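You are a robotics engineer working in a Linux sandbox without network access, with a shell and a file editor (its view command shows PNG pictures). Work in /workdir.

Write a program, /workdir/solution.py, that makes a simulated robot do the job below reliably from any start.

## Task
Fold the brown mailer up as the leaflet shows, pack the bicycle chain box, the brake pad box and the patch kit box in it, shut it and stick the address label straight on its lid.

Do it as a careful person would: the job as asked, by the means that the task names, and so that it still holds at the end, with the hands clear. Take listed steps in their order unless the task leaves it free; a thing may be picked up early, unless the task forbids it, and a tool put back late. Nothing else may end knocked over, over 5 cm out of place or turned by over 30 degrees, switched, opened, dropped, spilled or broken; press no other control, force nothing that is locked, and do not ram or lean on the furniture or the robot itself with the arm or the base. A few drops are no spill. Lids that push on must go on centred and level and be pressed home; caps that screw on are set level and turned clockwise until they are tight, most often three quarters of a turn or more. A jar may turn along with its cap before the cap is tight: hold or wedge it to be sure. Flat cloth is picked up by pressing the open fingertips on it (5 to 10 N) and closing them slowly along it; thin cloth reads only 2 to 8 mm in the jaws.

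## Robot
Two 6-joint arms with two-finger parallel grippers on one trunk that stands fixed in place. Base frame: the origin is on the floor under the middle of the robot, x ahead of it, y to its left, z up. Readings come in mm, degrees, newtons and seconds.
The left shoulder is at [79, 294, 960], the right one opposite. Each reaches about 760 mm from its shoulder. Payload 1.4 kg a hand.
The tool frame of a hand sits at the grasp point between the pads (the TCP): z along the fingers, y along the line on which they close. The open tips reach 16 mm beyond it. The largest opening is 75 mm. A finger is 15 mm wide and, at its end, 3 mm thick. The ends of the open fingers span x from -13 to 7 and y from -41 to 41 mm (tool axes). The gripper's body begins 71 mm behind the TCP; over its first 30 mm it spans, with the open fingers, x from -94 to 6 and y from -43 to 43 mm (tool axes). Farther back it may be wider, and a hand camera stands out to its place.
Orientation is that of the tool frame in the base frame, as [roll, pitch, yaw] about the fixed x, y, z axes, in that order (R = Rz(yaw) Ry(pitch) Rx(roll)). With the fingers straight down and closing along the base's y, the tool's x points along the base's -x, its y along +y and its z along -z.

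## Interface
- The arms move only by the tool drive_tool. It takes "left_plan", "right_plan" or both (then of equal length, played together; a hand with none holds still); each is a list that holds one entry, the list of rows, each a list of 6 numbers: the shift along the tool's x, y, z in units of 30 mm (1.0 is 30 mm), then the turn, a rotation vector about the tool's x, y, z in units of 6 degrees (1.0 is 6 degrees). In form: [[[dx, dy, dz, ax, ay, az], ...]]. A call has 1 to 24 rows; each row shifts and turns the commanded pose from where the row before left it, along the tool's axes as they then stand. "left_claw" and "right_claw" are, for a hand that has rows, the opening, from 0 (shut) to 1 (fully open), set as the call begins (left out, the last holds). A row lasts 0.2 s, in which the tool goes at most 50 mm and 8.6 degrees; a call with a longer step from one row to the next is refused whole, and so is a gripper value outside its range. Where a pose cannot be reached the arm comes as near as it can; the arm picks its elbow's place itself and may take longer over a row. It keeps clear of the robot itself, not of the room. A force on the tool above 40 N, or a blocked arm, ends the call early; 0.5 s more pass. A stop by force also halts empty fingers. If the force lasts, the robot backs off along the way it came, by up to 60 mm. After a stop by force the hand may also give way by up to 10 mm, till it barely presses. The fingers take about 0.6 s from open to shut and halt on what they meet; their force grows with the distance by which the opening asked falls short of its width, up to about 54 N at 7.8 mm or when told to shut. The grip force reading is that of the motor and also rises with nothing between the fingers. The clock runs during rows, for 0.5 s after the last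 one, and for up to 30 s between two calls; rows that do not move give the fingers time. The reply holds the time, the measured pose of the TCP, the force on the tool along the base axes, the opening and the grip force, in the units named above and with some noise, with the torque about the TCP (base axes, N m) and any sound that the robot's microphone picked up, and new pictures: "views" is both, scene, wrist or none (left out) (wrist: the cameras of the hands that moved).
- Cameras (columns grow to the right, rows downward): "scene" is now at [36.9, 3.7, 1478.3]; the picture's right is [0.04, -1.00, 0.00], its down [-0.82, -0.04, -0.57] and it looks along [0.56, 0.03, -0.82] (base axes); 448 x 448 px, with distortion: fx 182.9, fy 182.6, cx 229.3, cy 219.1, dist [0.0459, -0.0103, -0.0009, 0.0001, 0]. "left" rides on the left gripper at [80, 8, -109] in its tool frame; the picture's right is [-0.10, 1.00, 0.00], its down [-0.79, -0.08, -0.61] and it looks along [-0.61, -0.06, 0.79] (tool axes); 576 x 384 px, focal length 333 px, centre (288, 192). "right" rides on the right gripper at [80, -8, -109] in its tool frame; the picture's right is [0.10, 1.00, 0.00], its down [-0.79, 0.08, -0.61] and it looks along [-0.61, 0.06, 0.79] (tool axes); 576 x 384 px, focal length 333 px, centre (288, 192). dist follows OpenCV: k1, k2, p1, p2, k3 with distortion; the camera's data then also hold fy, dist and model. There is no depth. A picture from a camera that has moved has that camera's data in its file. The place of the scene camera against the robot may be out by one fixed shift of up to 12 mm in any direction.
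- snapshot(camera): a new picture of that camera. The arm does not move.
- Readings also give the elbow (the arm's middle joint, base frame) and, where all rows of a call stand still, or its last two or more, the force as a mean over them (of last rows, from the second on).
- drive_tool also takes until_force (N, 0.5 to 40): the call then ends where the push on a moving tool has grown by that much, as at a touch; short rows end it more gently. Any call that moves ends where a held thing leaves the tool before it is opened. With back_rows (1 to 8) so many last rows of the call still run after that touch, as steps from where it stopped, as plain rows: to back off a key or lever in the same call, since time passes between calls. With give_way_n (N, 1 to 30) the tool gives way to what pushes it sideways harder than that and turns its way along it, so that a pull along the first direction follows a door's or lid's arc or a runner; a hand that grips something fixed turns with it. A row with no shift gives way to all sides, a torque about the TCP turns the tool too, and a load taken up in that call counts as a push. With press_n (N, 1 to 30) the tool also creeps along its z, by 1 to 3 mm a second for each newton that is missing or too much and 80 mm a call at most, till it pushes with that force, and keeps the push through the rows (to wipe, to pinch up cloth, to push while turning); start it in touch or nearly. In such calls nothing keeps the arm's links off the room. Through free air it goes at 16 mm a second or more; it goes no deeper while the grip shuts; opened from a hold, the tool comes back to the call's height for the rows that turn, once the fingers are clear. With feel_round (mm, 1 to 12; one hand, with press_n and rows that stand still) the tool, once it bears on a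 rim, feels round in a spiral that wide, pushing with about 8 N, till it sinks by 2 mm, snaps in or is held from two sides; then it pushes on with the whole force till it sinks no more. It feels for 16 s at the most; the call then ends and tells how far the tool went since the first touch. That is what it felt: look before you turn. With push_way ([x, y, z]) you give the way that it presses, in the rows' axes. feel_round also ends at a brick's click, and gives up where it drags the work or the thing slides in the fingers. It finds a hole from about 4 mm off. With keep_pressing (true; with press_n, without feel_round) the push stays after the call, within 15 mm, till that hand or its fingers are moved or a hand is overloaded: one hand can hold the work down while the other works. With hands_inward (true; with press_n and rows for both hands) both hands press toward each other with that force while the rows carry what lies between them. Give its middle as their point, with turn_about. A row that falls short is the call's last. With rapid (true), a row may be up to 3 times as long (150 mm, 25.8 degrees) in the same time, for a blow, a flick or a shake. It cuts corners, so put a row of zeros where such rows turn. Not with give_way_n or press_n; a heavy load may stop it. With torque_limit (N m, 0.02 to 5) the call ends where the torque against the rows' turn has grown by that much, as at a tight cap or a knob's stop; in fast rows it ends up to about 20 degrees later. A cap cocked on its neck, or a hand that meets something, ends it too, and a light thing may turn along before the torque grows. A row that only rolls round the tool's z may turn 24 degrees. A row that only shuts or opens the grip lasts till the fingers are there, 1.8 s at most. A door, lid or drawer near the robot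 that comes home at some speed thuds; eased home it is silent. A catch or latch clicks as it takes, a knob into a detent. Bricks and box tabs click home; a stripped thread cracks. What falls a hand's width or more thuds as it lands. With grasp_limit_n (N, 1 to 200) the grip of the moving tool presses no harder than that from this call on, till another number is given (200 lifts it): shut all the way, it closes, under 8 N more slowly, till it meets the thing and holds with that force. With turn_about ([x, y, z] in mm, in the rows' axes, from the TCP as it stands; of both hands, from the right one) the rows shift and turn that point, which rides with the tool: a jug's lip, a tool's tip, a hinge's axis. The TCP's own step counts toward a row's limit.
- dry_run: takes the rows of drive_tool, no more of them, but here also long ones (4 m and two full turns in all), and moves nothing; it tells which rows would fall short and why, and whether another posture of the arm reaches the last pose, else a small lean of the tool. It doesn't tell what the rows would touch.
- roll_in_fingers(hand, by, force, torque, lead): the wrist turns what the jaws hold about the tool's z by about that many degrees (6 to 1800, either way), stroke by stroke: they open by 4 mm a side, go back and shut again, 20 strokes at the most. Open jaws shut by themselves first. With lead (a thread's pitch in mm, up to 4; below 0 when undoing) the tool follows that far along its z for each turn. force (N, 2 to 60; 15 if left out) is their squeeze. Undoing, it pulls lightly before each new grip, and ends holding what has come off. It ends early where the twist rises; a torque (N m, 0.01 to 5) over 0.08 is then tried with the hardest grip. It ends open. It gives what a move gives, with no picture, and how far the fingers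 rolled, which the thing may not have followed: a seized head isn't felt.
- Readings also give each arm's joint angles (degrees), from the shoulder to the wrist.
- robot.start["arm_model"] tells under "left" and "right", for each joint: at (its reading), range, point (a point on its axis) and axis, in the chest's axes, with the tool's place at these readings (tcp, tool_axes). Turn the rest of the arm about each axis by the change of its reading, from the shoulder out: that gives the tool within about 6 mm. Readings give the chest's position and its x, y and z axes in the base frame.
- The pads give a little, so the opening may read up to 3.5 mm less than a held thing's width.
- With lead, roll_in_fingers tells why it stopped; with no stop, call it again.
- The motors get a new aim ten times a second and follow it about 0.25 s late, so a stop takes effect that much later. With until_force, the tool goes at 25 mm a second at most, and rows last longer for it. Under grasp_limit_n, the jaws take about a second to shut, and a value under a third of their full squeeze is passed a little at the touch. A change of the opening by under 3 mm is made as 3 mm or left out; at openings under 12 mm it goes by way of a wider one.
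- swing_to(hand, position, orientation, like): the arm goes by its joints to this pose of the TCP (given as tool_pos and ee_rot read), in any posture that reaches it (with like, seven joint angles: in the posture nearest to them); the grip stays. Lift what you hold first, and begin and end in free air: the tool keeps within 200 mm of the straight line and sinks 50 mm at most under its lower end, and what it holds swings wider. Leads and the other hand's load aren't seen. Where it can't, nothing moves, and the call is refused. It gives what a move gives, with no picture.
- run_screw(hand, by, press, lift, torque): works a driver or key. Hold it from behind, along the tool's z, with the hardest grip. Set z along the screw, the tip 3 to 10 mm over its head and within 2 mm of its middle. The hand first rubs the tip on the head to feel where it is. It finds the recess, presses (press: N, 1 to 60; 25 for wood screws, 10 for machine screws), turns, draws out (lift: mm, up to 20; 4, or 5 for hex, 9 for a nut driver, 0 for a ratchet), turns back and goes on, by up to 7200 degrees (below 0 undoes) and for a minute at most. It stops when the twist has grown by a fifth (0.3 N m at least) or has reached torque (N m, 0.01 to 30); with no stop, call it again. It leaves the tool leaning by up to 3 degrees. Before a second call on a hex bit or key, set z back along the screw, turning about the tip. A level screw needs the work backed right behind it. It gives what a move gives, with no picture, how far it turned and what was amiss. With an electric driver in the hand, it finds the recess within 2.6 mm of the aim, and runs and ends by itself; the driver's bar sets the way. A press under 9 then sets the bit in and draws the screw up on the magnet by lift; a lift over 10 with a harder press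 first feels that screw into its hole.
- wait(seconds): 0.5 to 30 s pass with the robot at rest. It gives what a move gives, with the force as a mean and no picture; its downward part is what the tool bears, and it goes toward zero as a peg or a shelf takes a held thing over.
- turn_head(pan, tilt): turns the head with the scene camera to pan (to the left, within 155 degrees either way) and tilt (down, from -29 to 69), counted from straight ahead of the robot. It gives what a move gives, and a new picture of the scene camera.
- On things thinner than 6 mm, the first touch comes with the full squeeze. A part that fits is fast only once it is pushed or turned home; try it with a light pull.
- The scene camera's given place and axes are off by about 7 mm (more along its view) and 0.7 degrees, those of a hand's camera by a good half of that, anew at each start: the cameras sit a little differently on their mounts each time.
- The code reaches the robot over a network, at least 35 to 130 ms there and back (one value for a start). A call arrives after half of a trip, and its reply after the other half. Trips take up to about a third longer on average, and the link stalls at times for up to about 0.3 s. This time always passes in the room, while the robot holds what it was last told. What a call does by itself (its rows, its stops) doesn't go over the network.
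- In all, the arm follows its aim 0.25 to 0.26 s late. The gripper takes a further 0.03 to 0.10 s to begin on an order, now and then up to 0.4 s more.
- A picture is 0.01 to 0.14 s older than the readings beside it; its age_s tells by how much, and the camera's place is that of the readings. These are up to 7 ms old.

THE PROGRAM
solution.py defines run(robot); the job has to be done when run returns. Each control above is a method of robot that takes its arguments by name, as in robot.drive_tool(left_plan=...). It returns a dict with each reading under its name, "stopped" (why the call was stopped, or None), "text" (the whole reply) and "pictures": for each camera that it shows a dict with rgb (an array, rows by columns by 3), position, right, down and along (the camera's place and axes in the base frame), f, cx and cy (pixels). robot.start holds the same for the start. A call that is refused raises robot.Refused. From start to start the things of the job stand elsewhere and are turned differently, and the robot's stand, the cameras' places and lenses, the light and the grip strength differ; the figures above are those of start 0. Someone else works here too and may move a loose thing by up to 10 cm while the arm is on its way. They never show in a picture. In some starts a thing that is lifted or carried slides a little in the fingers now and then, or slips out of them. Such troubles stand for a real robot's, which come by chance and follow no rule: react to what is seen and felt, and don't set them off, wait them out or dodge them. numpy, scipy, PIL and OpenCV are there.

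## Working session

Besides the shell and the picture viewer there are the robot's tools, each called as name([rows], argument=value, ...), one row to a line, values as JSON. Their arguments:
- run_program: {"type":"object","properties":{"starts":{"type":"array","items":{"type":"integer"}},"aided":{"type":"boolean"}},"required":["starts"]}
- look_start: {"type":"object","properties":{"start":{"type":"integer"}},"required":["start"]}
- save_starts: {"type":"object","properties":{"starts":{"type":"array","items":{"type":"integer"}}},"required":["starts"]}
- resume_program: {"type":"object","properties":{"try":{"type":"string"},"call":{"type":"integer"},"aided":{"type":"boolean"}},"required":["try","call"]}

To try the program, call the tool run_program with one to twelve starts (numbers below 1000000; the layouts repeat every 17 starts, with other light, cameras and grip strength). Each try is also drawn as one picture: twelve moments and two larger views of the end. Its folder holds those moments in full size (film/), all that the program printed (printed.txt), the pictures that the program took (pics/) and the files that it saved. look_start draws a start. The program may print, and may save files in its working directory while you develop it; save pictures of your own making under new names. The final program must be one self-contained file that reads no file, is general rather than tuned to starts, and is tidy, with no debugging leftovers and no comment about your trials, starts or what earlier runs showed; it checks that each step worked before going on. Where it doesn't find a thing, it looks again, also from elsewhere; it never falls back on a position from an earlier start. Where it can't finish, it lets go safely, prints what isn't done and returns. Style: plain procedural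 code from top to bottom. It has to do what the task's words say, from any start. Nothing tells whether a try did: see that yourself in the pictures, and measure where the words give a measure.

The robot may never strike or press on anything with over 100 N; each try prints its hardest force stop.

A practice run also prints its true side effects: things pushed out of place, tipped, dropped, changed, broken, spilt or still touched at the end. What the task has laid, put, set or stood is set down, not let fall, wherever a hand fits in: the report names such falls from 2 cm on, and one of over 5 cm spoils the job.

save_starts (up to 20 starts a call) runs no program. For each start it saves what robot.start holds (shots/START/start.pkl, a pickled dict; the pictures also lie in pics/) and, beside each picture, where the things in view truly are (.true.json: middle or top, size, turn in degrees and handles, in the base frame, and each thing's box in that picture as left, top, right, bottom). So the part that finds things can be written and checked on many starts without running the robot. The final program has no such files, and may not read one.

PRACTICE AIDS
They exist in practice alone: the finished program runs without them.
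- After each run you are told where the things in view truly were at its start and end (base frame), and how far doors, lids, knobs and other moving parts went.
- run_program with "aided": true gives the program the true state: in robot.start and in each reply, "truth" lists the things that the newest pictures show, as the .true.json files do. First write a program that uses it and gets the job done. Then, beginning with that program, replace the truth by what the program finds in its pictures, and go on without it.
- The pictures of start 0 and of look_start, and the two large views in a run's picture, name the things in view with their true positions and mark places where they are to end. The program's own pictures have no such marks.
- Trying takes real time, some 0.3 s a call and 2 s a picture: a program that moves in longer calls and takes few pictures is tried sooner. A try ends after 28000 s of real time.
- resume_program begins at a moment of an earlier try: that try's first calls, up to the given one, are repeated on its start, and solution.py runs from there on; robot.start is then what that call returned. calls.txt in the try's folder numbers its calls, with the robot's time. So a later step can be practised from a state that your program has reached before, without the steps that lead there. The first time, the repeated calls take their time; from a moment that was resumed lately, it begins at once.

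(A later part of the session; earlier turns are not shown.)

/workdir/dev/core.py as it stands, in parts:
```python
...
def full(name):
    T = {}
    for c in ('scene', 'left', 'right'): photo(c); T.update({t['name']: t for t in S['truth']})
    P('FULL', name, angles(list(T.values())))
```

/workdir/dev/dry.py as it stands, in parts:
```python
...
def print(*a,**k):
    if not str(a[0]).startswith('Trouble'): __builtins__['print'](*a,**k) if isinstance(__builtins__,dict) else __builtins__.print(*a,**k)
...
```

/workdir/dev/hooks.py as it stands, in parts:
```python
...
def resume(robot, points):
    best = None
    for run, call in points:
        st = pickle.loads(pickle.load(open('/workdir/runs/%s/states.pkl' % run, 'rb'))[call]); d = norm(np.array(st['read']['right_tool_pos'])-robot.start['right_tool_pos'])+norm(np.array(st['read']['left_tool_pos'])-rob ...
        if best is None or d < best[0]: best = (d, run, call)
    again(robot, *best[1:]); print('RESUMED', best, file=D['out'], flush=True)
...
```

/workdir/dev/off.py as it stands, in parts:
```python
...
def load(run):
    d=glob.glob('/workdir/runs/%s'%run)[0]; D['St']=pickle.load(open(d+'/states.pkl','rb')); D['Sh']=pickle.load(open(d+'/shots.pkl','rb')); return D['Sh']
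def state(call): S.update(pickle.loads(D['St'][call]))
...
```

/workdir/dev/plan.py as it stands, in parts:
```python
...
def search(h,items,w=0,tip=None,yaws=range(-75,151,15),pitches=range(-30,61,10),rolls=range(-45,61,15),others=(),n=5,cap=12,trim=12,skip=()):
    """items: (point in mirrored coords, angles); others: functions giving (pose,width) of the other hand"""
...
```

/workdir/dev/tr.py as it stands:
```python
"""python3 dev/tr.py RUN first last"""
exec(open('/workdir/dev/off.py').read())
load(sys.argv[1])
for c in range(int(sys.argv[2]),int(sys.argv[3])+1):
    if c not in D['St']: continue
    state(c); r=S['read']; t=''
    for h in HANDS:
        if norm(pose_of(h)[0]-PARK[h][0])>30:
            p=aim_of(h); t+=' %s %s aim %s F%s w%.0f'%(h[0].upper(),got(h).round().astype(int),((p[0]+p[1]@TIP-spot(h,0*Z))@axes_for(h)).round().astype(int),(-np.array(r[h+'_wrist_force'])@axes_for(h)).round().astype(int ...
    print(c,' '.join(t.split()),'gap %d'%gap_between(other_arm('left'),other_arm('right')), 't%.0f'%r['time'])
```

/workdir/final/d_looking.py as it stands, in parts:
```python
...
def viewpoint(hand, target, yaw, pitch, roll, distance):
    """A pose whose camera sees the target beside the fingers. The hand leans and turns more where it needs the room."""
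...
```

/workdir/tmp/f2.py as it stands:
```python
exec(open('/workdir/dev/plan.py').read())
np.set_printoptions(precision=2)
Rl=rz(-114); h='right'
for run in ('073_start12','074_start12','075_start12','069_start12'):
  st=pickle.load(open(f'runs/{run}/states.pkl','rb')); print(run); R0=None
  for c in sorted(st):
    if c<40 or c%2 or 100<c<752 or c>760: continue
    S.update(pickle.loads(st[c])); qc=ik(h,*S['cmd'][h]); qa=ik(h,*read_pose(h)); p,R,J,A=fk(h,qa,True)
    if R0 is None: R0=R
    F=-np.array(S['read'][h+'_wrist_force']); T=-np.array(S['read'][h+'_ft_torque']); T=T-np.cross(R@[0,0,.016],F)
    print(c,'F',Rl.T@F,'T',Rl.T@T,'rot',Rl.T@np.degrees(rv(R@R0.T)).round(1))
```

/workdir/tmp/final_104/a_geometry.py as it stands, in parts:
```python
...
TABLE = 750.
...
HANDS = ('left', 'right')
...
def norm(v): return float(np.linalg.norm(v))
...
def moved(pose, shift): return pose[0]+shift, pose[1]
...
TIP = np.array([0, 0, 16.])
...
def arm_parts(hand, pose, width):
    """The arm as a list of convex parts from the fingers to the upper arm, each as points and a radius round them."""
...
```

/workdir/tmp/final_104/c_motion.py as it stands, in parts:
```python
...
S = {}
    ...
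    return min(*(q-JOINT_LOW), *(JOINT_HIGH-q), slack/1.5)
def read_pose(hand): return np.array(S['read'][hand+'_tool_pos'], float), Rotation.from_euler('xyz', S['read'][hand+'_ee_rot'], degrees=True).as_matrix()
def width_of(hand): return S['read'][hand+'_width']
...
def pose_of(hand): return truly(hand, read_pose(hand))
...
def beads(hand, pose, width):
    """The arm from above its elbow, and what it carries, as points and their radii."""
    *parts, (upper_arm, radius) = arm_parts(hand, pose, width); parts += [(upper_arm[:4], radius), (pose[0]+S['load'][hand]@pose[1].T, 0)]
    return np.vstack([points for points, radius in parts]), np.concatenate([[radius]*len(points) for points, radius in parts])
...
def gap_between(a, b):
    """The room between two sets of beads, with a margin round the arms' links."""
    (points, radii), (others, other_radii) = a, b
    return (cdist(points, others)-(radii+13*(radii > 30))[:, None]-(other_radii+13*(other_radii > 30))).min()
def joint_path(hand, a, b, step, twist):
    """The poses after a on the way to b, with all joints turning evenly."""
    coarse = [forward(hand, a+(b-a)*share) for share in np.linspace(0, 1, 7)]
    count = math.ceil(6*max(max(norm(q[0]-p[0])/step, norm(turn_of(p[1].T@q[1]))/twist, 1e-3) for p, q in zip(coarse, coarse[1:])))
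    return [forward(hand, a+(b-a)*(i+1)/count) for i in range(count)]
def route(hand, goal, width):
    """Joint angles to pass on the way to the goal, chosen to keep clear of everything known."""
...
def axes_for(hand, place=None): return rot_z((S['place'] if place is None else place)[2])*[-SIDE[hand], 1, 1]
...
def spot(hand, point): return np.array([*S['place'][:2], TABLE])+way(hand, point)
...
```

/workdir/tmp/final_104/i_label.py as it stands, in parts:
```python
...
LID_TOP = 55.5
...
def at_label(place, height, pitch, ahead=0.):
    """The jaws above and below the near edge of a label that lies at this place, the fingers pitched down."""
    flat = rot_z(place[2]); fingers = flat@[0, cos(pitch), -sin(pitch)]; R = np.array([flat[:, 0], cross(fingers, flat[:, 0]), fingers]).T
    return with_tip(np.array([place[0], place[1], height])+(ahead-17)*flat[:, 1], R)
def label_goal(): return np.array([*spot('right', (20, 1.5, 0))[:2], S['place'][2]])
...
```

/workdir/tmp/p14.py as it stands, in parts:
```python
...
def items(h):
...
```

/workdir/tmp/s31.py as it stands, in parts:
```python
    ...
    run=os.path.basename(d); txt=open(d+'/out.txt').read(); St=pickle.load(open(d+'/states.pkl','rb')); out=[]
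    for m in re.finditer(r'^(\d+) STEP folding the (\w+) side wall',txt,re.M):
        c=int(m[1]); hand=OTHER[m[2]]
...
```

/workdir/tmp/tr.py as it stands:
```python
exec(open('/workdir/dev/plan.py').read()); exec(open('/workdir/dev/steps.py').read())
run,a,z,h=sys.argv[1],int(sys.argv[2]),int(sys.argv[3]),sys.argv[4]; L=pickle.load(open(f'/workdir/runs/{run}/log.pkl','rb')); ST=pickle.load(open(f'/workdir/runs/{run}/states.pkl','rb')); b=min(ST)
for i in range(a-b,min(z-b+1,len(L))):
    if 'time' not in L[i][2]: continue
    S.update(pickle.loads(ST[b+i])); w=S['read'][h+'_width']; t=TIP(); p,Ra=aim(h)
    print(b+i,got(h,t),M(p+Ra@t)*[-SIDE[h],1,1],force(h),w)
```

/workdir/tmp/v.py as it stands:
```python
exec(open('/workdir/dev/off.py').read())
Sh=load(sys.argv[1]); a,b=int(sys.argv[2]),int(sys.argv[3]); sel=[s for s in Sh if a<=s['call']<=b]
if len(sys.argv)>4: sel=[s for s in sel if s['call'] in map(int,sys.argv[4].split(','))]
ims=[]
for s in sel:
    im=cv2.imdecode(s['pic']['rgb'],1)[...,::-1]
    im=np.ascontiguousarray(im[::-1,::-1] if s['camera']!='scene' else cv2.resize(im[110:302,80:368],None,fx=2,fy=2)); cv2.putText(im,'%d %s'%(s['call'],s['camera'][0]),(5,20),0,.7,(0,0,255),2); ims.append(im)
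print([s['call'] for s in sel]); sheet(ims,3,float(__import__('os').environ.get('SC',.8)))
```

```bash
cd /workdir; grep -h "@laid" runs/10[34]_*/out.txt; python3 - <<'E'
exec(open('/workdir/dev/off.py').read())
Sh=load('104_start523')
for s in Sh:
    if 890<s['call']<962:
        t={x['name']:x for x in s['truth']}; m=t.get('brown mailer')
        print(s['call'],s['camera'],s['by'][-3:],m and (m['centre'],m['yaw'],m['tilt']),{k[13:]:round(v['now']) for k,v in t.items() if k in('brown mailer lid','brown mailer tuck flap') and 'now' in v})
E
python3 dev/tr.py 104_start523 899 945; SC=.7 python3 tmp/v.py 104_start523 919 945
```

```text
890 @laid r [ 23. -14. 66.] [ 0. -0. -1.] w0  B[ 2  2 -1] t0
940 @laid r [ 25. -13. 63.] [ 1. -0. -1.] w0  B[1 1 0] t0
942 @laid r [ 20. -16. 67.] [ 0. 0. -1.] w0  B[1 0 0] t0
1245 @laid r [ 25. -18. 68.] [ 0. 0. -2.] w0 l=85 tf=94 B[1 0 0] t0
1428 @laid r [ 22. -16. 73.] [-2. 1. -2.] w0  B[1 0 0] t0
912 @laid r [ 23. -17. 63.] [ 1. 0. -1.] w0  B[1 1 0] t0
884 @laid r [ 23. -18. 63.] [-0. 0. -1.] w0  B[ 2  0 -1] t0
1185 @laid r [ 23. -14. 66.] [-0. 0. -0.] w0  B[ 0  1 -1] t0
985 @laid r [ 26. -21. 63.] [-0. 0. -0.] w0  B[0 1 0] t0
896 @laid r [ 18. -13. 66.] [-0. 0. -0.] w0  B[1 1 0] t0
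1260 @laid r [ 22. -22. 65.] [ 0. -0. -2.] w0  B[ 1  0 -1] t0
1007 @laid r [ 28. -15. 63.] [0. 1. 0.] w0  B[1 1 0] t0
1117 @laid r [ 22. -21. 64.] [ 0. -0. 0.] w0  B[1 1 0] t0
887 @laid r [ 18. -15. 66.] [-1. -1. -1.] w0  B[0 0 0] t0
1018 @laid r [ 23. -17. 62.] [-1. 0. -1.] w0  B[2 1 1] t0
1035 @laid r [ 15. -14. 66.] [-0. -0. -1.] w0  B[1 1 0] t0
962 @laid r [ 24. -17. 64.] [ 0. 0. -0.] w0  B[1 0 0] t0
945 @laid r [ 18. -20. 66.] [-1. -1. -0.] w0  B[2 2 0] t0
893 @laid r [ 18. -15. 67.] [ 0. -1. -1.] w0  B[2 1 0] t0
942 @laid r [ 26. -13. 72.] [-2. 1. -1.] w0 l=82 tf=96 B[  5 -30  -1] t0
1136 @laid r [ 19. -21. 64.] [ 1. -1. -0.] w0  B[1 1 0] t0
916 @laid r [ 19. -13. 64.] [-1. 0. 0.] w0  B[1 1 0] t0
893 left ['shut_lid', 'look', 'shoot'] ([394.0, 86.0, 751.0], -97.0, 0) {'lid': 92, 'tuck flap': 88}
896 right ['shut_lid', 'look', 'shoot'] ([394.0, 86.0, 751.0], -97.0, 0) {'lid': 92, 'tuck flap': 88}
898 right ['shut_lid', 'look', 'shoot'] ([394.0, 86.0, 751.0], -97.0, 0) {'lid': 92, 'tuck flap': 88}
901 right ['take_label', 'look_at', 'shoot'] ([394.0, 86.0, 751.0], -97.0, 0) {}
907 right ['work', 'take_label', 'LOG'] ([394.0, 86.0, 751.0], -97.0, 0) {}
913 right ['work', 'take_label', 'LOG'] ([394.0, 86.0, 751.0], -97.0, 0) {}
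919 right ['work', 'take_label', 'LOG'] ([394.0, 86.0, 751.0], -97.0, 0) {}
927 left ['sight', 'sighted', 'shoot'] ([397.0, 62.0, 755.0], -95.0, 4) {'tuck flap': 102, 'lid': 73}
928 left ['see_label', 'fit_label', 'shoot'] ([398.0, 62.0, 755.0], -95.0, 4) {'tuck flap': 102, 'lid': 73}
933 left ['sight', 'sighted', 'shoot'] ([403.0, 55.0, 758.0], -97.0, 8) {'tuck flap': 102, 'lid': 70}
934 left ['see_label', 'fit_label', 'shoot'] ([403.0, 55.0, 758.0], -97.0, 8) {'tuck flap': 102, 'lid': 70}
939 left ['sight', 'sighted', 'shoot'] ([400.0, 56.0, 756.0], -98.0, 6) {'tuck flap': 101, 'lid': 73}
940 left ['see_label', 'fit_label', 'shoot'] ([400.0, 56.0, 756.0], -98.0, 6) {'tuck flap': 101, 'lid': 73}
942 right ['work', 'lay_label', 'LOG'] ([399.0, 56.0, 751.0], -98.0, 0) {'tuck flap': 96, 'lid': 82}
944 left ['sight', 'sighted', 'shoot'] ([399.0, 56.0, 751.0], -98.0, 0) {'tuck flap': 96, 'lid': 82}
952 right ['work', 'lay_label', 'LOG'] ([398.0, 56.0, 751.0], -98.0, 0) {'lid': 92, 'tuck flap': 88}
958 left ['sight', 'sighted', 'shoot'] ([398.0, 56.0, 751.0], -98.0, 0) {'lid': 92, 'tuck flap': 88}
959 left ['see_label', 'fit_label', 'shoot'] ([398.0, 56.0, 751.0], -98.0, 0) {'lid': 92, 'tuck flap': 88}
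961 left ['sight', 'sighted', 'shoot'] ([398.0, 56.0, 751.0], -98.0, 0) {'lid': 92, 'tuck flap': 88}
899  gap 428 t1403
900 R [293 98 197] aim [293 95 197] F[ 0 -1 -1] w0 gap 394 t1410
901 R [293 98 197] aim [293 95 197] F[ 0 -1 -1] w0 gap 394 t1410
902 R [311 134 100] aim [311 133 101] F[ 0 1 -1] w36 gap 422 t1416
903 R [311 135 77] aim [311 133 75] F[ 0 2 -2] w36 gap 430 t1417
904 R [311 135 76] aim [311 131 74] F[ 0 -1 1] w36 gap 429 t1417
905 R [310 132 74] aim [312 129 73] F[-1 -2 2] w36 gap 427 t1418
906 R [312 132 73] aim [313 130 74] F[ 0 -1 2] w36 gap 429 t1419
907 R [312 132 73] aim [313 130 74] F[ 0 -1 2] w36 gap 429 t1419
908 R [290 160 78] aim [289 157 76] F[0 2 2] w36 gap 420 t1421
909 R [288 159 75] aim [288 156 74] F[-1 0 -1] w36 gap 419 t1422
910 R [287 159 75] aim [288 157 75] F[-1 1 0] w36 gap 419 t1422
911 R [288 159 74] aim [289 157 75] F[0 1 0] w36 gap 420 t1423
912 R [288 161 77] aim [289 157 75] F[ 0 4 -3] w0 gap 420 t1427
913 R [288 161 77] aim [289 157 75] F[ 0 4 -3] w0 gap 420 t1427
914 R [289 163 79] aim [282 175 107] F[-2 8 2] w0 gap 427 t1430
915 R [287 162 78] aim [282 175 109] F[-3 4 -3] w1 gap 416 t1432
916 R [291 166 81] aim [283 175 107] F[-2 8 1] w0 gap 432 t1434
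917 R [281 172 101] aim [283 174 110] F[-1 2 -1] w0 gap 408 t1436
918 R [310 135 138] aim [311 133 140] F[1 0 1] w0 gap 416 t1438
919 R [310 135 138] aim [311 133 140] F[1 0 1] w0 gap 416 t1438
920  gap 427 t1443
921 L [ 39 -14 177] aim [ 37 -10 178] F[0 1 0] w75 gap 270 t1445
922 L [133 24 172] aim [ 37 -10 178] F[-24 -7 11] w74 R [ 62 8 181] aim [ 20 -16 114] F[-26 7 -13] w0 gap 8 t1450
923 L [ 37 -14 163] aim [ 37 -10 178] F[1 0 2] w75 R [-18 -26 59] aim [-19 -38 29] F[-4 0 -5] w0 gap 43 t1453
924 L [ 37 -14 164] aim [ 37 -10 178] F[0 1 2] w75 R [ 17 -26 62] aim [ 18 -27 64] F[ 1 -1 2] w0 gap 30 t1454
925 L [ 37 -13 164] aim [ 37 -10 178] F[ 1 -1 1] w75 R [ 21 -18 80] aim [ 22 -16 95] F[3 1 4] w0 gap 14 t1456
926 L [ 37 -13 164] aim [ 37 -10 178] F[0 0 1] w75 R [ 22 -18 87] aim [ 21 -14 109] F[-2 0 4] w0 gap 12 t1456
927 L [ 37 -13 164] aim [ 37 -10 178] F[0 0 1] w75 R [ 22 -18 87] aim [ 21 -14 109] F[-2 0 4] w0 gap 12 t1456
928 L [ 37 -13 164] aim [ 37 -10 178] F[0 0 1] w75 R [ 22 -18 87] aim [ 21 -14 109] F[-2 0 4] w0 gap 12 t1456
929 L [ 38 -13 165] aim [ 37 -10 178] F[1 0 2] w75 R [ 24 -16 87] aim [ 26 -13 108] F[-1 0 2] w0 gap 6 t1458
930 L [ 38 -13 165] aim [ 37 -10 178] F[ 0 -1 3] w75 R [ 27 -15 92] aim [ 28 -14 108] F[3 0 2] w0 gap 6 t1459
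931 L [ 38 -13 165] aim [ 37 -10 178] F[0 0 3] w75 R [ 27 -16 91] aim [ 28 -15 102] F[-4 1 0] w0 gap 8 t1460
932 L [ 38 -13 165] aim [ 37 -10 178] F[ 1 -1 2] w75 R [ 27 -16 90] aim [ 27 -16 97] F[0 0 1] w0 gap 9 t1461
933 L [ 38 -13 165] aim [ 37 -10 178] F[ 1 -1 2] w75 R [ 27 -16 90] aim [ 27 -16 97] F[0 0 1] w0 gap 9 t1461
934 L [ 38 -13 165] aim [ 37 -10 178] F[ 1 -1 2] w75 R [ 27 -16 90] aim [ 27 -16 97] F[0 0 1] w0 gap 9 t1461
935 L [ 38 -13 165] aim [ 37 -10 178] F[ 1 -1 1] w75 R [ 27 -17 89] aim [ 26 -17 97] F[-2 0 2] w0 gap 9 t1463
936 L [ 38 -13 165] aim [ 37 -10 178] F[1 0 1] w75 R [ 26 -17 89] aim [ 26 -17 97] F[-4 0 2] w0 gap 9 t1464
937 L [ 38 -12 165] aim [ 37 -10 178] F[1 0 1] w75 R [ 26 -16 87] aim [ 26 -16 99] F[-2 0 1] w0 gap 10 t1464
938 L [ 38 -12 166] aim [ 37 -10 178] F[0 1 1] w75 R [ 26 -16 87] aim [ 26 -16 101] F[ 1 -1 2] w0 gap 11 t1465
939 L [ 38 -12 166] aim [ 37 -10 178] F[0 1 1] w75 R [ 26 -16 87] aim [ 26 -16 101] F[ 1 -1 2] w0 gap 11 t1465
940 L [ 38 -12 166] aim [ 37 -10 178] F[0 1 1] w75 R [ 26 -16 87] aim [ 26 -16 101] F[ 1 -1 2] w0 gap 11 t1465
941 L [ 38 -12 166] aim [ 37 -10 178] F[0 0 1] w75 R [ 26 -13 72] aim [ 26 -15 70] F[-2 1 -1] w0 gap 23 t1469
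942 L [ 38 -12 166] aim [ 37 -10 178] F[0 0 1] w75 R [ 26 -13 72] aim [ 26 -15 70] F[-2 1 -1] w0 gap 23 t1469
943 L [-12 12 100] aim [-12 15 100] F[0 0 0] w0 R [ 26 -13 72] aim [ 26 -15 70] F[-1 0 -2] w0 gap 29 t1471
944 L [-12 12 100] aim [-12 15 100] F[0 0 0] w0 R [ 26 -13 72] aim [ 26 -15 70] F[-1 0 -2] w0 gap 29 t1471
945 L [-11 9 57] aim [12 -9 18] F[ 0 2 -15] w0 R [ 26 -15 61] aim [ 26 -15 70] F[0 1 2] w0 gap 21 t1475
[919, 927, 928, 933, 934, 939, 940, 942, 944]
```

View /workdir/tmp/a.png

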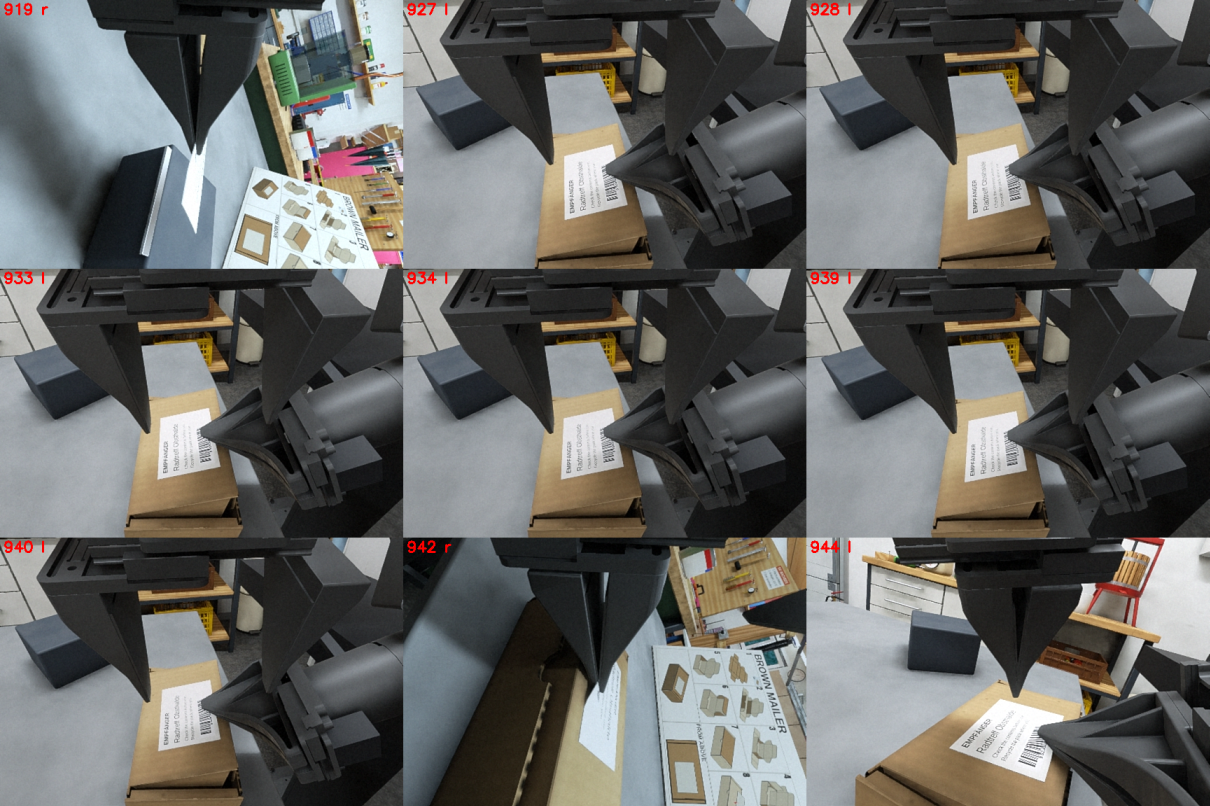

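```bash
cd /workdir; cat > tmp/s32.py <<'E'
exec(open('/workdir/dev/off.py').read())
import re,os
for d in sorted(glob.glob('/workdir/runs/'+sys.argv[1])):
    run=os.path.basename(d); txt=open(d+'/out.txt').read(); St=pickle.load(open(d+'/states.pkl','rb')); out=[]
    steps=[(int(m[1]),m[2]) for m in re.finditer(r'^(\d+) STEP (.*?) *$',txt,re.M)]; low={}
    last=None
    for c in sorted(St):
        st=pickle.loads(St[c])
        if 'left_tool_pos' not in st['read']: continue
        S.update(st); what=([s for k,s in steps if k<c] or ['prep'])[-1]
        if last is not None:
            for h in HANDS:
                if norm(last['command'][h][0]-st['command'][h][0])<.01:
                    m=norm(np.array(last['read'][h+'_tool_pos'])-st['read'][h+'_tool_pos'])
                    if m>8 and h not in st['held']: out.append('%d %s moved %.0f (%s)'%(c,h[0],m,what))
            if any(norm(last['command'][h][0]-st['command'][h][0])>.01 for h in HANDS) and norm(pose_of('left')[0]-pose_of('right')[0])<300:
                g=gap_between(*[beads(h,pose_of(h),width_of(h)) for h in HANDS]); k=what.replace('folding the ','').replace(' the ',' ')
                if g<low.get(k,(99,))[0]: low[k]=(round(g),c)
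        for l in st['read']['text'].split('\n'):
            if ('leant' in l or 'other' in l or 'itself' in l) and (last is None or last['read']['text']!=st['read']['text']): out.append('%d %s'%(c,l))
        last=st
    print(run,out[:6],{k:v for k,v in low.items() if v[0]<16})
E
python3 tmp/s32.py '10[34]_*'
```

```text
103_start402 ['337 r moved 9 (folding the right side wall)', '435 l moved 16 (folding the left side wall)', '456 l moved 11 (folding the left side wall)', '811 r moved 19 (shutting the lid)'] {'right side wall': (14, 380), 'left side wall': (8, 486), 'bending tuck flap': (14, 730), 'laying label on': (12, 858)}
103_start405 ['371 r moved 10 (folding the right side wall)', '484 l moved 9 (folding the left side wall)', '879 r moved 21 (shutting the lid)'] {'right side wall': (14, 422), 'left side wall': (9, 515), 'bending tuck flap': (12, 794), 'laying label on': (12, 929)}
103_start406 ['106 l moved 17 (moving the bicycle chain box aside)', '182 r moved 8 (raising the front and back walls)', '386 r moved 11 (folding the right side wall)', '509 l moved 11 (folding the left side wall)', '676 l moved 10 (folding the right wing)', '714 l moved 12 (folding the right wing)'] {'left side wall': (7, 539)}
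103_start408 ['333 r moved 9 (folding the right side wall)', '430 l moved 8 (folding the left side wall)', '449 l moved 11 (folding the left side wall)'] {'right side wall': (10, 385), 'left side wall': (7, 479), 'bending tuck flap': (12, 790)}
103_start409 ['380 r moved 11 (folding the right side wall)', '503 l moved 11 (folding the left side wall)', '900 r moved 95 (shutting the lid)', '1014 r moved 42 (shutting the lid)', '1210 r moved 8 (taking the label)'] {'raising front and back walls': (3, 140), 'right side wall': (8, 427), 'left side wall': (8, 533), 'bending tuck flap': (15, 807)}
103_start410 ['342 r moved 11 (folding the right side wall)', '459 l moved 10 (folding the left side wall)', '1166 r moved 17 (shutting the lid)'] {'right side wall': (10, 389), 'left side wall': (5, 490), 'bending tuck flap': (5, 1068), 'opening lid again': (-14, 1216), 'laying label on': (13, 1416)}
103_start411 ['441 l moved 11 (folding the left side wall)'] {'right side wall': (10, 359), 'left side wall': (7, 470), 'laying label on': (13, 889)}
103_start413 ['311 r moved 8 (folding the right side wall)', '426 l moved 10 (folding the left side wall)'] {'right side wall': (9, 363), 'left side wall': (8, 457), 'bending tuck flap': (13, 742)}
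103_start414 ['321 r moved 13 (folding the front wall)', '433 r moved 9 (folding the right side wall)', '703 l moved 10 (folding the left side wall)'] {'raising front and back walls': (7, 196), 'right side wall': (14, 476), 'left side wall': (6, 734), 'bending tuck flap': (14, 1034), 'laying label on': (10, 1168)}
103_start415 ['397 r moved 11 (folding the right side wall)', '452 r moved 9 (folding the right side wall)', '512 l moved 11 (folding the left side wall)', '739 r moved 8 (folding the left wing)', '998 r moved 14 (laying the label on)'] {'raising front and back walls': (9, 135), 'right side wall': (14, 445), 'left side wall': (9, 542), 'bending tuck flap': (13, 846), 'laying label on': (12, 972)}
103_start416 ['352 r moved 10 (folding the right side wall)', '471 l moved 12 (folding the left side wall)'] {'right side wall': (10, 404), 'left side wall': (8, 501), 'laying label on': (11, 882)}
103_start418 ['155 r moved 16 (raising the front and back walls)', '342 r moved 11 (folding the right side wall)', '725 l moved 10 (folding the left side wall)', '1192 r moved 17 (shutting the lid)'] {'right side wall': (-6, 602), 'left side wall': (7, 756), 'bending tuck flap': (10, 1115)}
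104_start511 ['366 r moved 10 (folding the right side wall)', '485 l moved 11 (folding the left side wall)', '727 r moved 19 (folding the right wing)'] {'raising front and back walls': (3, 123), 'right side wall': (15, 416), 'left side wall': (9, 514), 'bending tuck flap': (13, 853), 'laying label on': (9, 993)}
104_start512 ['121 r moved 8 (raising the front and back walls)', '135 r moved 25 (raising the front and back walls)', '342 r moved 11 (folding the right side wall)', '463 l moved 10 (folding the left side wall)'] {'right side wall': (13, 392), 'left side wall': (7, 493), 'bending tuck flap': (8, 961)}
104_start513 ['319 r moved 11 (folding the right side wall)', '391 the left forearm leant on something, up to 19 N', '404 the left forearm leant on something, up to 20 N', '417 the left forearm leant on something, up to 20 N', '430 the left forearm leant on something, up to 19 N', '443 the left forearm leant on something, up to 19 N'] {}
104_start514 ['315 r moved 10 (folding the right side wall)', '377 r moved 16 (folding the right side wall)', '431 l moved 10 (folding the left side wall)'] {'right side wall': (10, 365), 'left side wall': (3, 461), 'laying label on': (8, 873)}
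104_start516 ['547 l moved 10 (folding the left side wall)', '952 r moved 23 (shutting the lid)'] {'right side wall': (11, 471), 'left side wall': (6, 577), 'bending tuck flap': (15, 868), 'laying label on': (12, 1004)}
104_start519 ['447 r moved 10 (folding the right side wall)', '548 l moved 15 (folding the left side wall)', '567 l moved 11 (folding the left side wall)'] {'right side wall': (7, 490), 'left side wall': (9, 597)}
104_start520 ['116 right hand out of reach, approached as far as the arm can: row 1 (row 1: the arm would meet the other arm; short by 4.0 mm and 0.0 degrees)', '126 r moved 19 (raising the front and back walls)', '347 r moved 11 (folding the right side wall)', '467 l moved 9 (folding the left side wall)', '894 r moved 27 (shutting the lid)'] {'right side wall': (14, 388), 'left side wall': (6, 498), 'bending tuck flap': (12, 805)}
104_start521 ['345 r moved 11 (folding the right side wall)', '462 l moved 11 (folding the left side wall)', '879 r moved 25 (shutting the lid)'] {'right side wall': (15, 388), 'left side wall': (6, 492), 'bending tuck flap': (10, 789), 'laying label on': (14, 929)}
104_start522 ['316 r moved 10 (folding the right side wall)', '439 l moved 11 (folding the left side wall)'] {'right side wall': (13, 360), 'left side wall': (8, 469), 'laying label on': (13, 879)}
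104_start523 ['356 r moved 10 (folding the right side wall)', '473 l moved 11 (folding the left side wall)', '922 l moved 97 (laying the label on)', '923 l moved 99 (laying the label on)', '945 r moved 11 (laying the label on)'] {'right side wall': (14, 406), 'left side wall': (9, 502), 'bending tuck flap': (14, 777), 'laying label on': (6, 929)}
104_start525 ['167 r moved 13 (raising the front and back walls)', '411 r moved 11 (folding the right side wall)', '531 l moved 10 (folding the left side wall)'] {'left side wall': (8, 562), 'bending tuck flap': (5, 988)}
104_start526 ['339 r moved 11 (folding the right side wall)', '438 l moved 15 (folding the left side wall)', '458 l moved 9 (folding the left side wall)', '846 r moved 21 (shutting the lid)'] {'right side wall': (11, 391), 'left side wall': (9, 488), 'laying label on': (13, 902)}
```

```bash
cd /workdir; cat > tmp/s33.py <<'E'
exec(open('/workdir/dev/off.py').read())
import re,os
def pair(a,b):
    return min((gap_between((p,np.full(len(p),r)),(q,np.full(len(q),s))),i,j) for i,(p,r) in enumerate(a) for j,(q,s) in enumerate(b))
load('104_start523'); state(921)
pose=moved(at_label(label_goal(),TABLE+LID_TOP+38,28),20*Z)
nodes=route('right',pose,0); print(len(nodes))
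L=arm_parts('left',pose_of('left'),75)
for a,b in zip(nodes,nodes[1:]):
    for p in joint_path('right',a,b,36,7.5):
        print(((p[0]+p[1]@TIP-spot('right',0*Z))@axes_for('right')).round(), pair(L,arm_parts('right',p,0)))
    print()
for run in ('104_start523','104_start511','104_start514','103_start414','104_start525','104_start519'):
    load(run); c=int(re.search(r'^(\d+) STEP laying',open('/workdir/runs/%s/out.txt'%run).read(),re.M)[1]); state(c)
    pose=at_label(label_goal(),TABLE+LID_TOP+38,28); R=arm_parts('right',pose,0); R2=arm_parts('right',moved(pose,20*Z),0); out=[]
    for yaw,pitch,dist,dx in ((95,15,260,20),(95,15,285,20),(110,15,260,20),(80,15,260,20),(110,15,280,20),(95,25,270,20),(110,25,270,20),(95,35,270,20)):
        v=viewpoint('left',spot('right',(dx,0,80)),yaw,pitch,0,dist); L=arm_parts('left',v,75)
        out.append('%d/%d/%d: %.0f(%d,%d) %.0f'%(yaw,pitch,dist,*pair(L,R),pair(L,R2)[0]))
    print(run,S['place'].round(),out)
E
python3 tmp/s33.py
```

```text
3
[ 391. -119.  203.] (np.float64(245.580297512164), 5, 5)
[ 381. -126.  212.] (np.float64(220.82306737542115), 5, 5)
[ 372. -132.  221.] (np.float64(199.76144851102018), 2, 5)
[ 362. -138.  231.] (np.float64(189.5738638466903), 2, 5)
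[ 353. -143.  241.] (np.float64(192.65576373818408), 2, 5)
[ 344. -148.  252.] (np.float64(200.99818290512252), 7, 5)

[ 315. -129.  254.] (np.float64(171.5789397423029), 7, 5)
[ 284. -112.  253.] (np.float64(142.38835983350688), 7, 5)
[253. -95. 250.] (np.float64(114.10743311829691), 7, 5)
[223. -80. 244.] (np.float64(87.76094281839715), 7, 5)
[192. -66. 236.] (np.float64(61.99852480679246), 0, 1)
[163. -54. 226.] (np.float64(32.1668018341079), 0, 0)
[134. -43. 212.] (np.float64(5.042031213609525), 0, 0)
[107. -34. 197.] (np.float64(5.077516629981019), 0, 0)
[ 82. -27. 179.] (np.float64(2.49330978793856), 0, 0)
[ 59. -22. 159.] (np.float64(2.595461323406534), 0, 0)
[ 38. -18. 137.] (np.float64(4.366451848409985), 0, 2)
[ 20. -16. 114.] (np.float64(8.112161605129405), 0, 2)

104_start523 [388.  87. -97.] ['95/15/260: 18(0,2) 12', '95/15/285: 31(0,2) 16', '110/15/260: 32(0,2) 24', '80/15/260: 10(0,2) 3', '110/15/280: 42(0,2) 33', '95/25/270: 15(0,2) 7', '110/25/270: 37(0,2) 30', '95/35/270: 13(0,2) 8']
104_start511 [ 402.   61. -100.] ['95/15/260: 15(0,2) 12', '95/15/285: 29(0,2) 12', '110/15/260: 29(0,2) 22', '80/15/260: 12(0,2) 6', '110/15/280: 39(0,2) 29', '95/25/270: 12(0,2) 6', '110/25/270: 32(0,2) 25', '95/35/270: 11(0,2) 7']
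104_start514 [399.  78. -96.] ['95/15/260: 19(0,2) 12', '95/15/285: 31(0,2) 17', '110/15/260: 33(0,2) 25', '80/15/260: 10(0,2) 3', '110/15/280: 42(0,2) 33', '95/25/270: 16(0,2) 8', '110/25/270: 37(0,2) 31', '95/35/270: 13(0,2) 8']
103_start414 [397.  79. -97.] ['95/15/260: 18(0,2) 12', '95/15/285: 31(0,2) 16', '110/15/260: 32(0,2) 24', '80/15/260: 10(0,2) 3', '110/15/280: 42(0,2) 33', '95/25/270: 15(0,2) 7', '110/25/270: 37(0,2) 30', '95/35/270: 13(0,2) 8']
104_start525 [408.  23. -91.] ['95/15/260: 22(0,2) 16', '95/15/285: 36(0,2) 23', '110/15/260: 38(0,2) 29', '80/15/260: 9(0,2) 4', '110/15/280: 48(0,2) 39', '95/25/270: 21(0,2) 17', '110/25/270: 44(0,2) 38', '95/35/270: 20(0,2) 14']
104_start519 [407.  83. -89.] ['95/15/260: 24(0,2) 18', '95/15/285: 38(0,2) 25', '110/15/260: 40(0,2) 32', '80/15/260: 10(0,2) 6', '110/15/280: 50(0,2) 41', '95/25/270: 25(0,2) 20', '110/25/270: 47(0,2) 40', '95/35/270: 23(0,2) 18']
```

```bash
cd /workdir; for d in runs/10[34]_*; do echo $(basename $d) $(sed -n '/STEP laying/,$p' $d/out.txt | grep " sight " | awk '{print $4}' | tr '\n' ' ') "|" $(sed -n '/STEP laying/,$p' $d/out.txt | grep " label 0" | tail -1 | cut -d' ' -f3-); done; cat dry_all.sh; cat dev/f3.py; cat dev/f2.py; cat mk.sh
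```

```text
103_start402 0.82 0.77 0.80 0.73 0.75 0.87 0.79 0.79 0.78 0.78 | 0.98 [ 4.4 -6.9 -2.3] 0.00
103_start405 0.80 0.79 0.92 0.84 0.88 0.88 0.74 | 0.99 [ 4.8 -6.7 -1.5] 0.00
103_start406 |
103_start408 0.82 0.78 0.89 0.84 0.82 0.84 0.68 | 0.99 [ 1.4 0.7 -1.1] 0.00
103_start409 0.86 0.74 0.79 0.76 0.85 0.86 0.84 0.86 | 0.98 [-0.5 -3.3 -1.2] 0.00
103_start410 0.76 0.74 0.90 | 0.91 [ 1.1 -1.9 1. ] 30.2
103_start411 0.83 0.78 0.76 0.74 0.91 0.86 0.78 0.83 0.83 | 0.97 [ 3.6 -4.8 -2.2] 0.00
103_start413 0.72 0.73 0.93 0.87 0.85 0.89 | 0.90 [ 1.9 -1.2 -0.7] 27.3
103_start414 0.70 0.71 0.70 0.85 0.86 0.89 0.86 0.89 | 0.98 [ 1.3 -5.1 -1. ] 0.00
103_start415 0.81 0.76 0.75 0.91 0.86 0.84 0.82 0.86 | 0.94 [-2.7 -5. 0.2] 0.00
103_start416 0.67 0.68 0.85 0.88 0.80 0.87 0.76 | 0.99 [ 2. -0.4 -0.8] 0.00
103_start418 0.77 0.78 0.75 0.84 0.89 0.87 0.88 0.72 | 0.98 [-1.3 1.6 -0.3] 0.00
104_start511 0.83 0.79 0.80 0.88 0.88 0.92 0.91 | 0.98 [ 2.4 -7. -0.2] 0.00
104_start512 0.85 0.81 0.81 0.89 0.89 0.81 0.91 | 0.93 [ 0.8 -3.9 -1.3] 0.00
104_start513 |
104_start514 0.70 0.69 0.82 0.90 0.79 0.90 | 0.88 [-0.7 -1.6 -0.5] 0.00
104_start516 0.82 0.80 0.82 0.88 0.82 0.89 | 0.95 [ 4. -5.7 -1.7] 0.00
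104_start519 0.65 0.66 0.63 0.85 0.93 0.91 0.93 | 0.99 [ 0.7 -4. -0.8] 0.00
104_start520 0.84 0.78 0.91 0.94 0.87 0.94 | 0.99 [ 4.7 -1.5 -1.2] 0.00
104_start521 0.82 0.81 0.84 0.83 0.89 0.85 0.90 | 0.98 [ 2.3 -1.9 -1.5] 0.00
104_start522 0.77 0.73 0.92 0.86 0.93 0.87 | 0.73 [-0.4 0.8 -0.5] 30.0
104_start523 0.48 0.52 0.50 0.62 0.56 0.12 0.90 0.95 0.91 | 0.99 [-3.8 24.9 0.4] 0.00
104_start525 0.84 0.83 0.93 0.91 0.90 0.89 | 0.99 [ 1. -1.7 -1.2] 0.00
104_start526 0.69 0.69 0.85 0.90 0.88 0.91 | 0.99 [ 2.1 -0.8 -1.3] 0.00
cd /workdir; (python3 dev/dry.py 0,1,2,3,4,5,6,7,8 $1 > tmp/d1.txt &  python3 dev/dry.py 9,10,11,12,13,14,15,16 $1 > tmp/d2.txt; wait) ; cat tmp/d1.txt tmp/d2.txt | sed -E 's/\. / /g; s/\.\]/]/g; s/ +/ /g; s/ pad| kit//g; s/\[ /[/g' | grep -v '^ *$' | cut -c1-450
def weak_wing(hand):
    def behind(a):
        lean = lid_lean(); inward = leant(lean+90); outside = sin(a)*X-cos(a)*inward; R = lean_from(WING_LEANS, hand, a)
        return put(hand, lid_crease()+77*X+43.7*leant(lean)+36*(cos(a)*X+sin(a)*inward)+(4*cos(a)-.8)*inward+1.5*outside, R, nose(hand, R, -outside))
    bring_to(S['stages']['work'], 18, 7); hold_wall(OTHER[hand]); first = min(S['angles'][hand+' wing']-30, 30)
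    travel(hand, backed(behind(first), 50), 0); sight(hand); go(hand, behind(first), step=12); settle(hand, behind(first))
    for a in np.arange(115, first+20, -15)[::-1]:
        track(hand, behind(a), step=6, limit=10); arrive(hand, behind(a), 4, 2, limit=10)
    arrive(hand, behind(115), 2); LOG('@wing', hand); pause(2)
    ease(hand, *[behind(a) for a in (100, 85)], step=10); go(hand, behind(65), backed(behind(65), 55))
    expect({hand+' wing': 92}); park(hand); leave_wall(OTHER[hand]); look()
def main(robot):
    global STEERING
    D['strict']=0; import os; n=int(os.getcwd().split('start')[-1])
    bad={512:((38,60,9,38),(48,60,12,36),(60,60,18,30))}.get(n)
    if bad:
        real=shut_lid; full=STEERING
        def spoiled():
            global STEERING
            STEERING=bad; LOG('SABOTAGE')
            try: real()
            finally: STEERING=full
        once('shut_lid',spoiled)
    if n==521: once('fold_wing',weak_wing)
    if n==513: once('lock_in',lambda hand: LOG('SABOTAGE'))
    if n==525:
        real_lock=lock_in
        def first(hand): real_lock(hand); once('lock_in',lambda hand: LOG('SABOTAGE') if hand=='left' else first(hand))
        once('lock_in',first)
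    job(robot)
def main(robot):
    D['strict']=0; D['tries']=4; job(robot)
cd /workdir; cat final/[a-z]_*.py "$@" dev/hooks.py > solution.py; python3 -m py_compile solution.py
```

```bash
cd /workdir; for r in 521 512; do grep "STEP\|TROUBLE\|!!" runs/104_start$r/out.txt | sed -n '/packing the patch/,$p' | cut -c1-110; echo; done; grep -h "route" runs/104_*/out.txt | awk '$NF<3.5' | wc -l;  for d in runs/10[34]_*; do awk '/STEP/{s=$3" "$4" "$5" "$6} / route /{if ($NF<2) print s, $3}' $d/out.txt; done | sort | uniq -c | sort -n -r | head -40
```

```text
586 STEP packing the patch kit box 
619 STEP folding the right wing 
669 STEP folding the right wing 
710 STEP folding the left wing 
764 STEP bending the tuck flap 
810 STEP shutting the lid 
907 STEP taking the label 
927 STEP laying the label on 
958 STEP smoothing the label 

598 STEP packing the patch kit box 
645 STEP folding the right wing 
723 STEP folding the left wing 
774 STEP bending the tuck flap 
819 STEP shutting the lid 
897 STEP opening the lid again 
944 STEP bending the tuck flap 
990 STEP shutting the lid 
1079 STEP taking the label 
1098 STEP laying the label on 
1130 STEP smoothing the label 

2
      4 opening the lid again left
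      1 shutting the lid  left
      1 folding the right wing right
```

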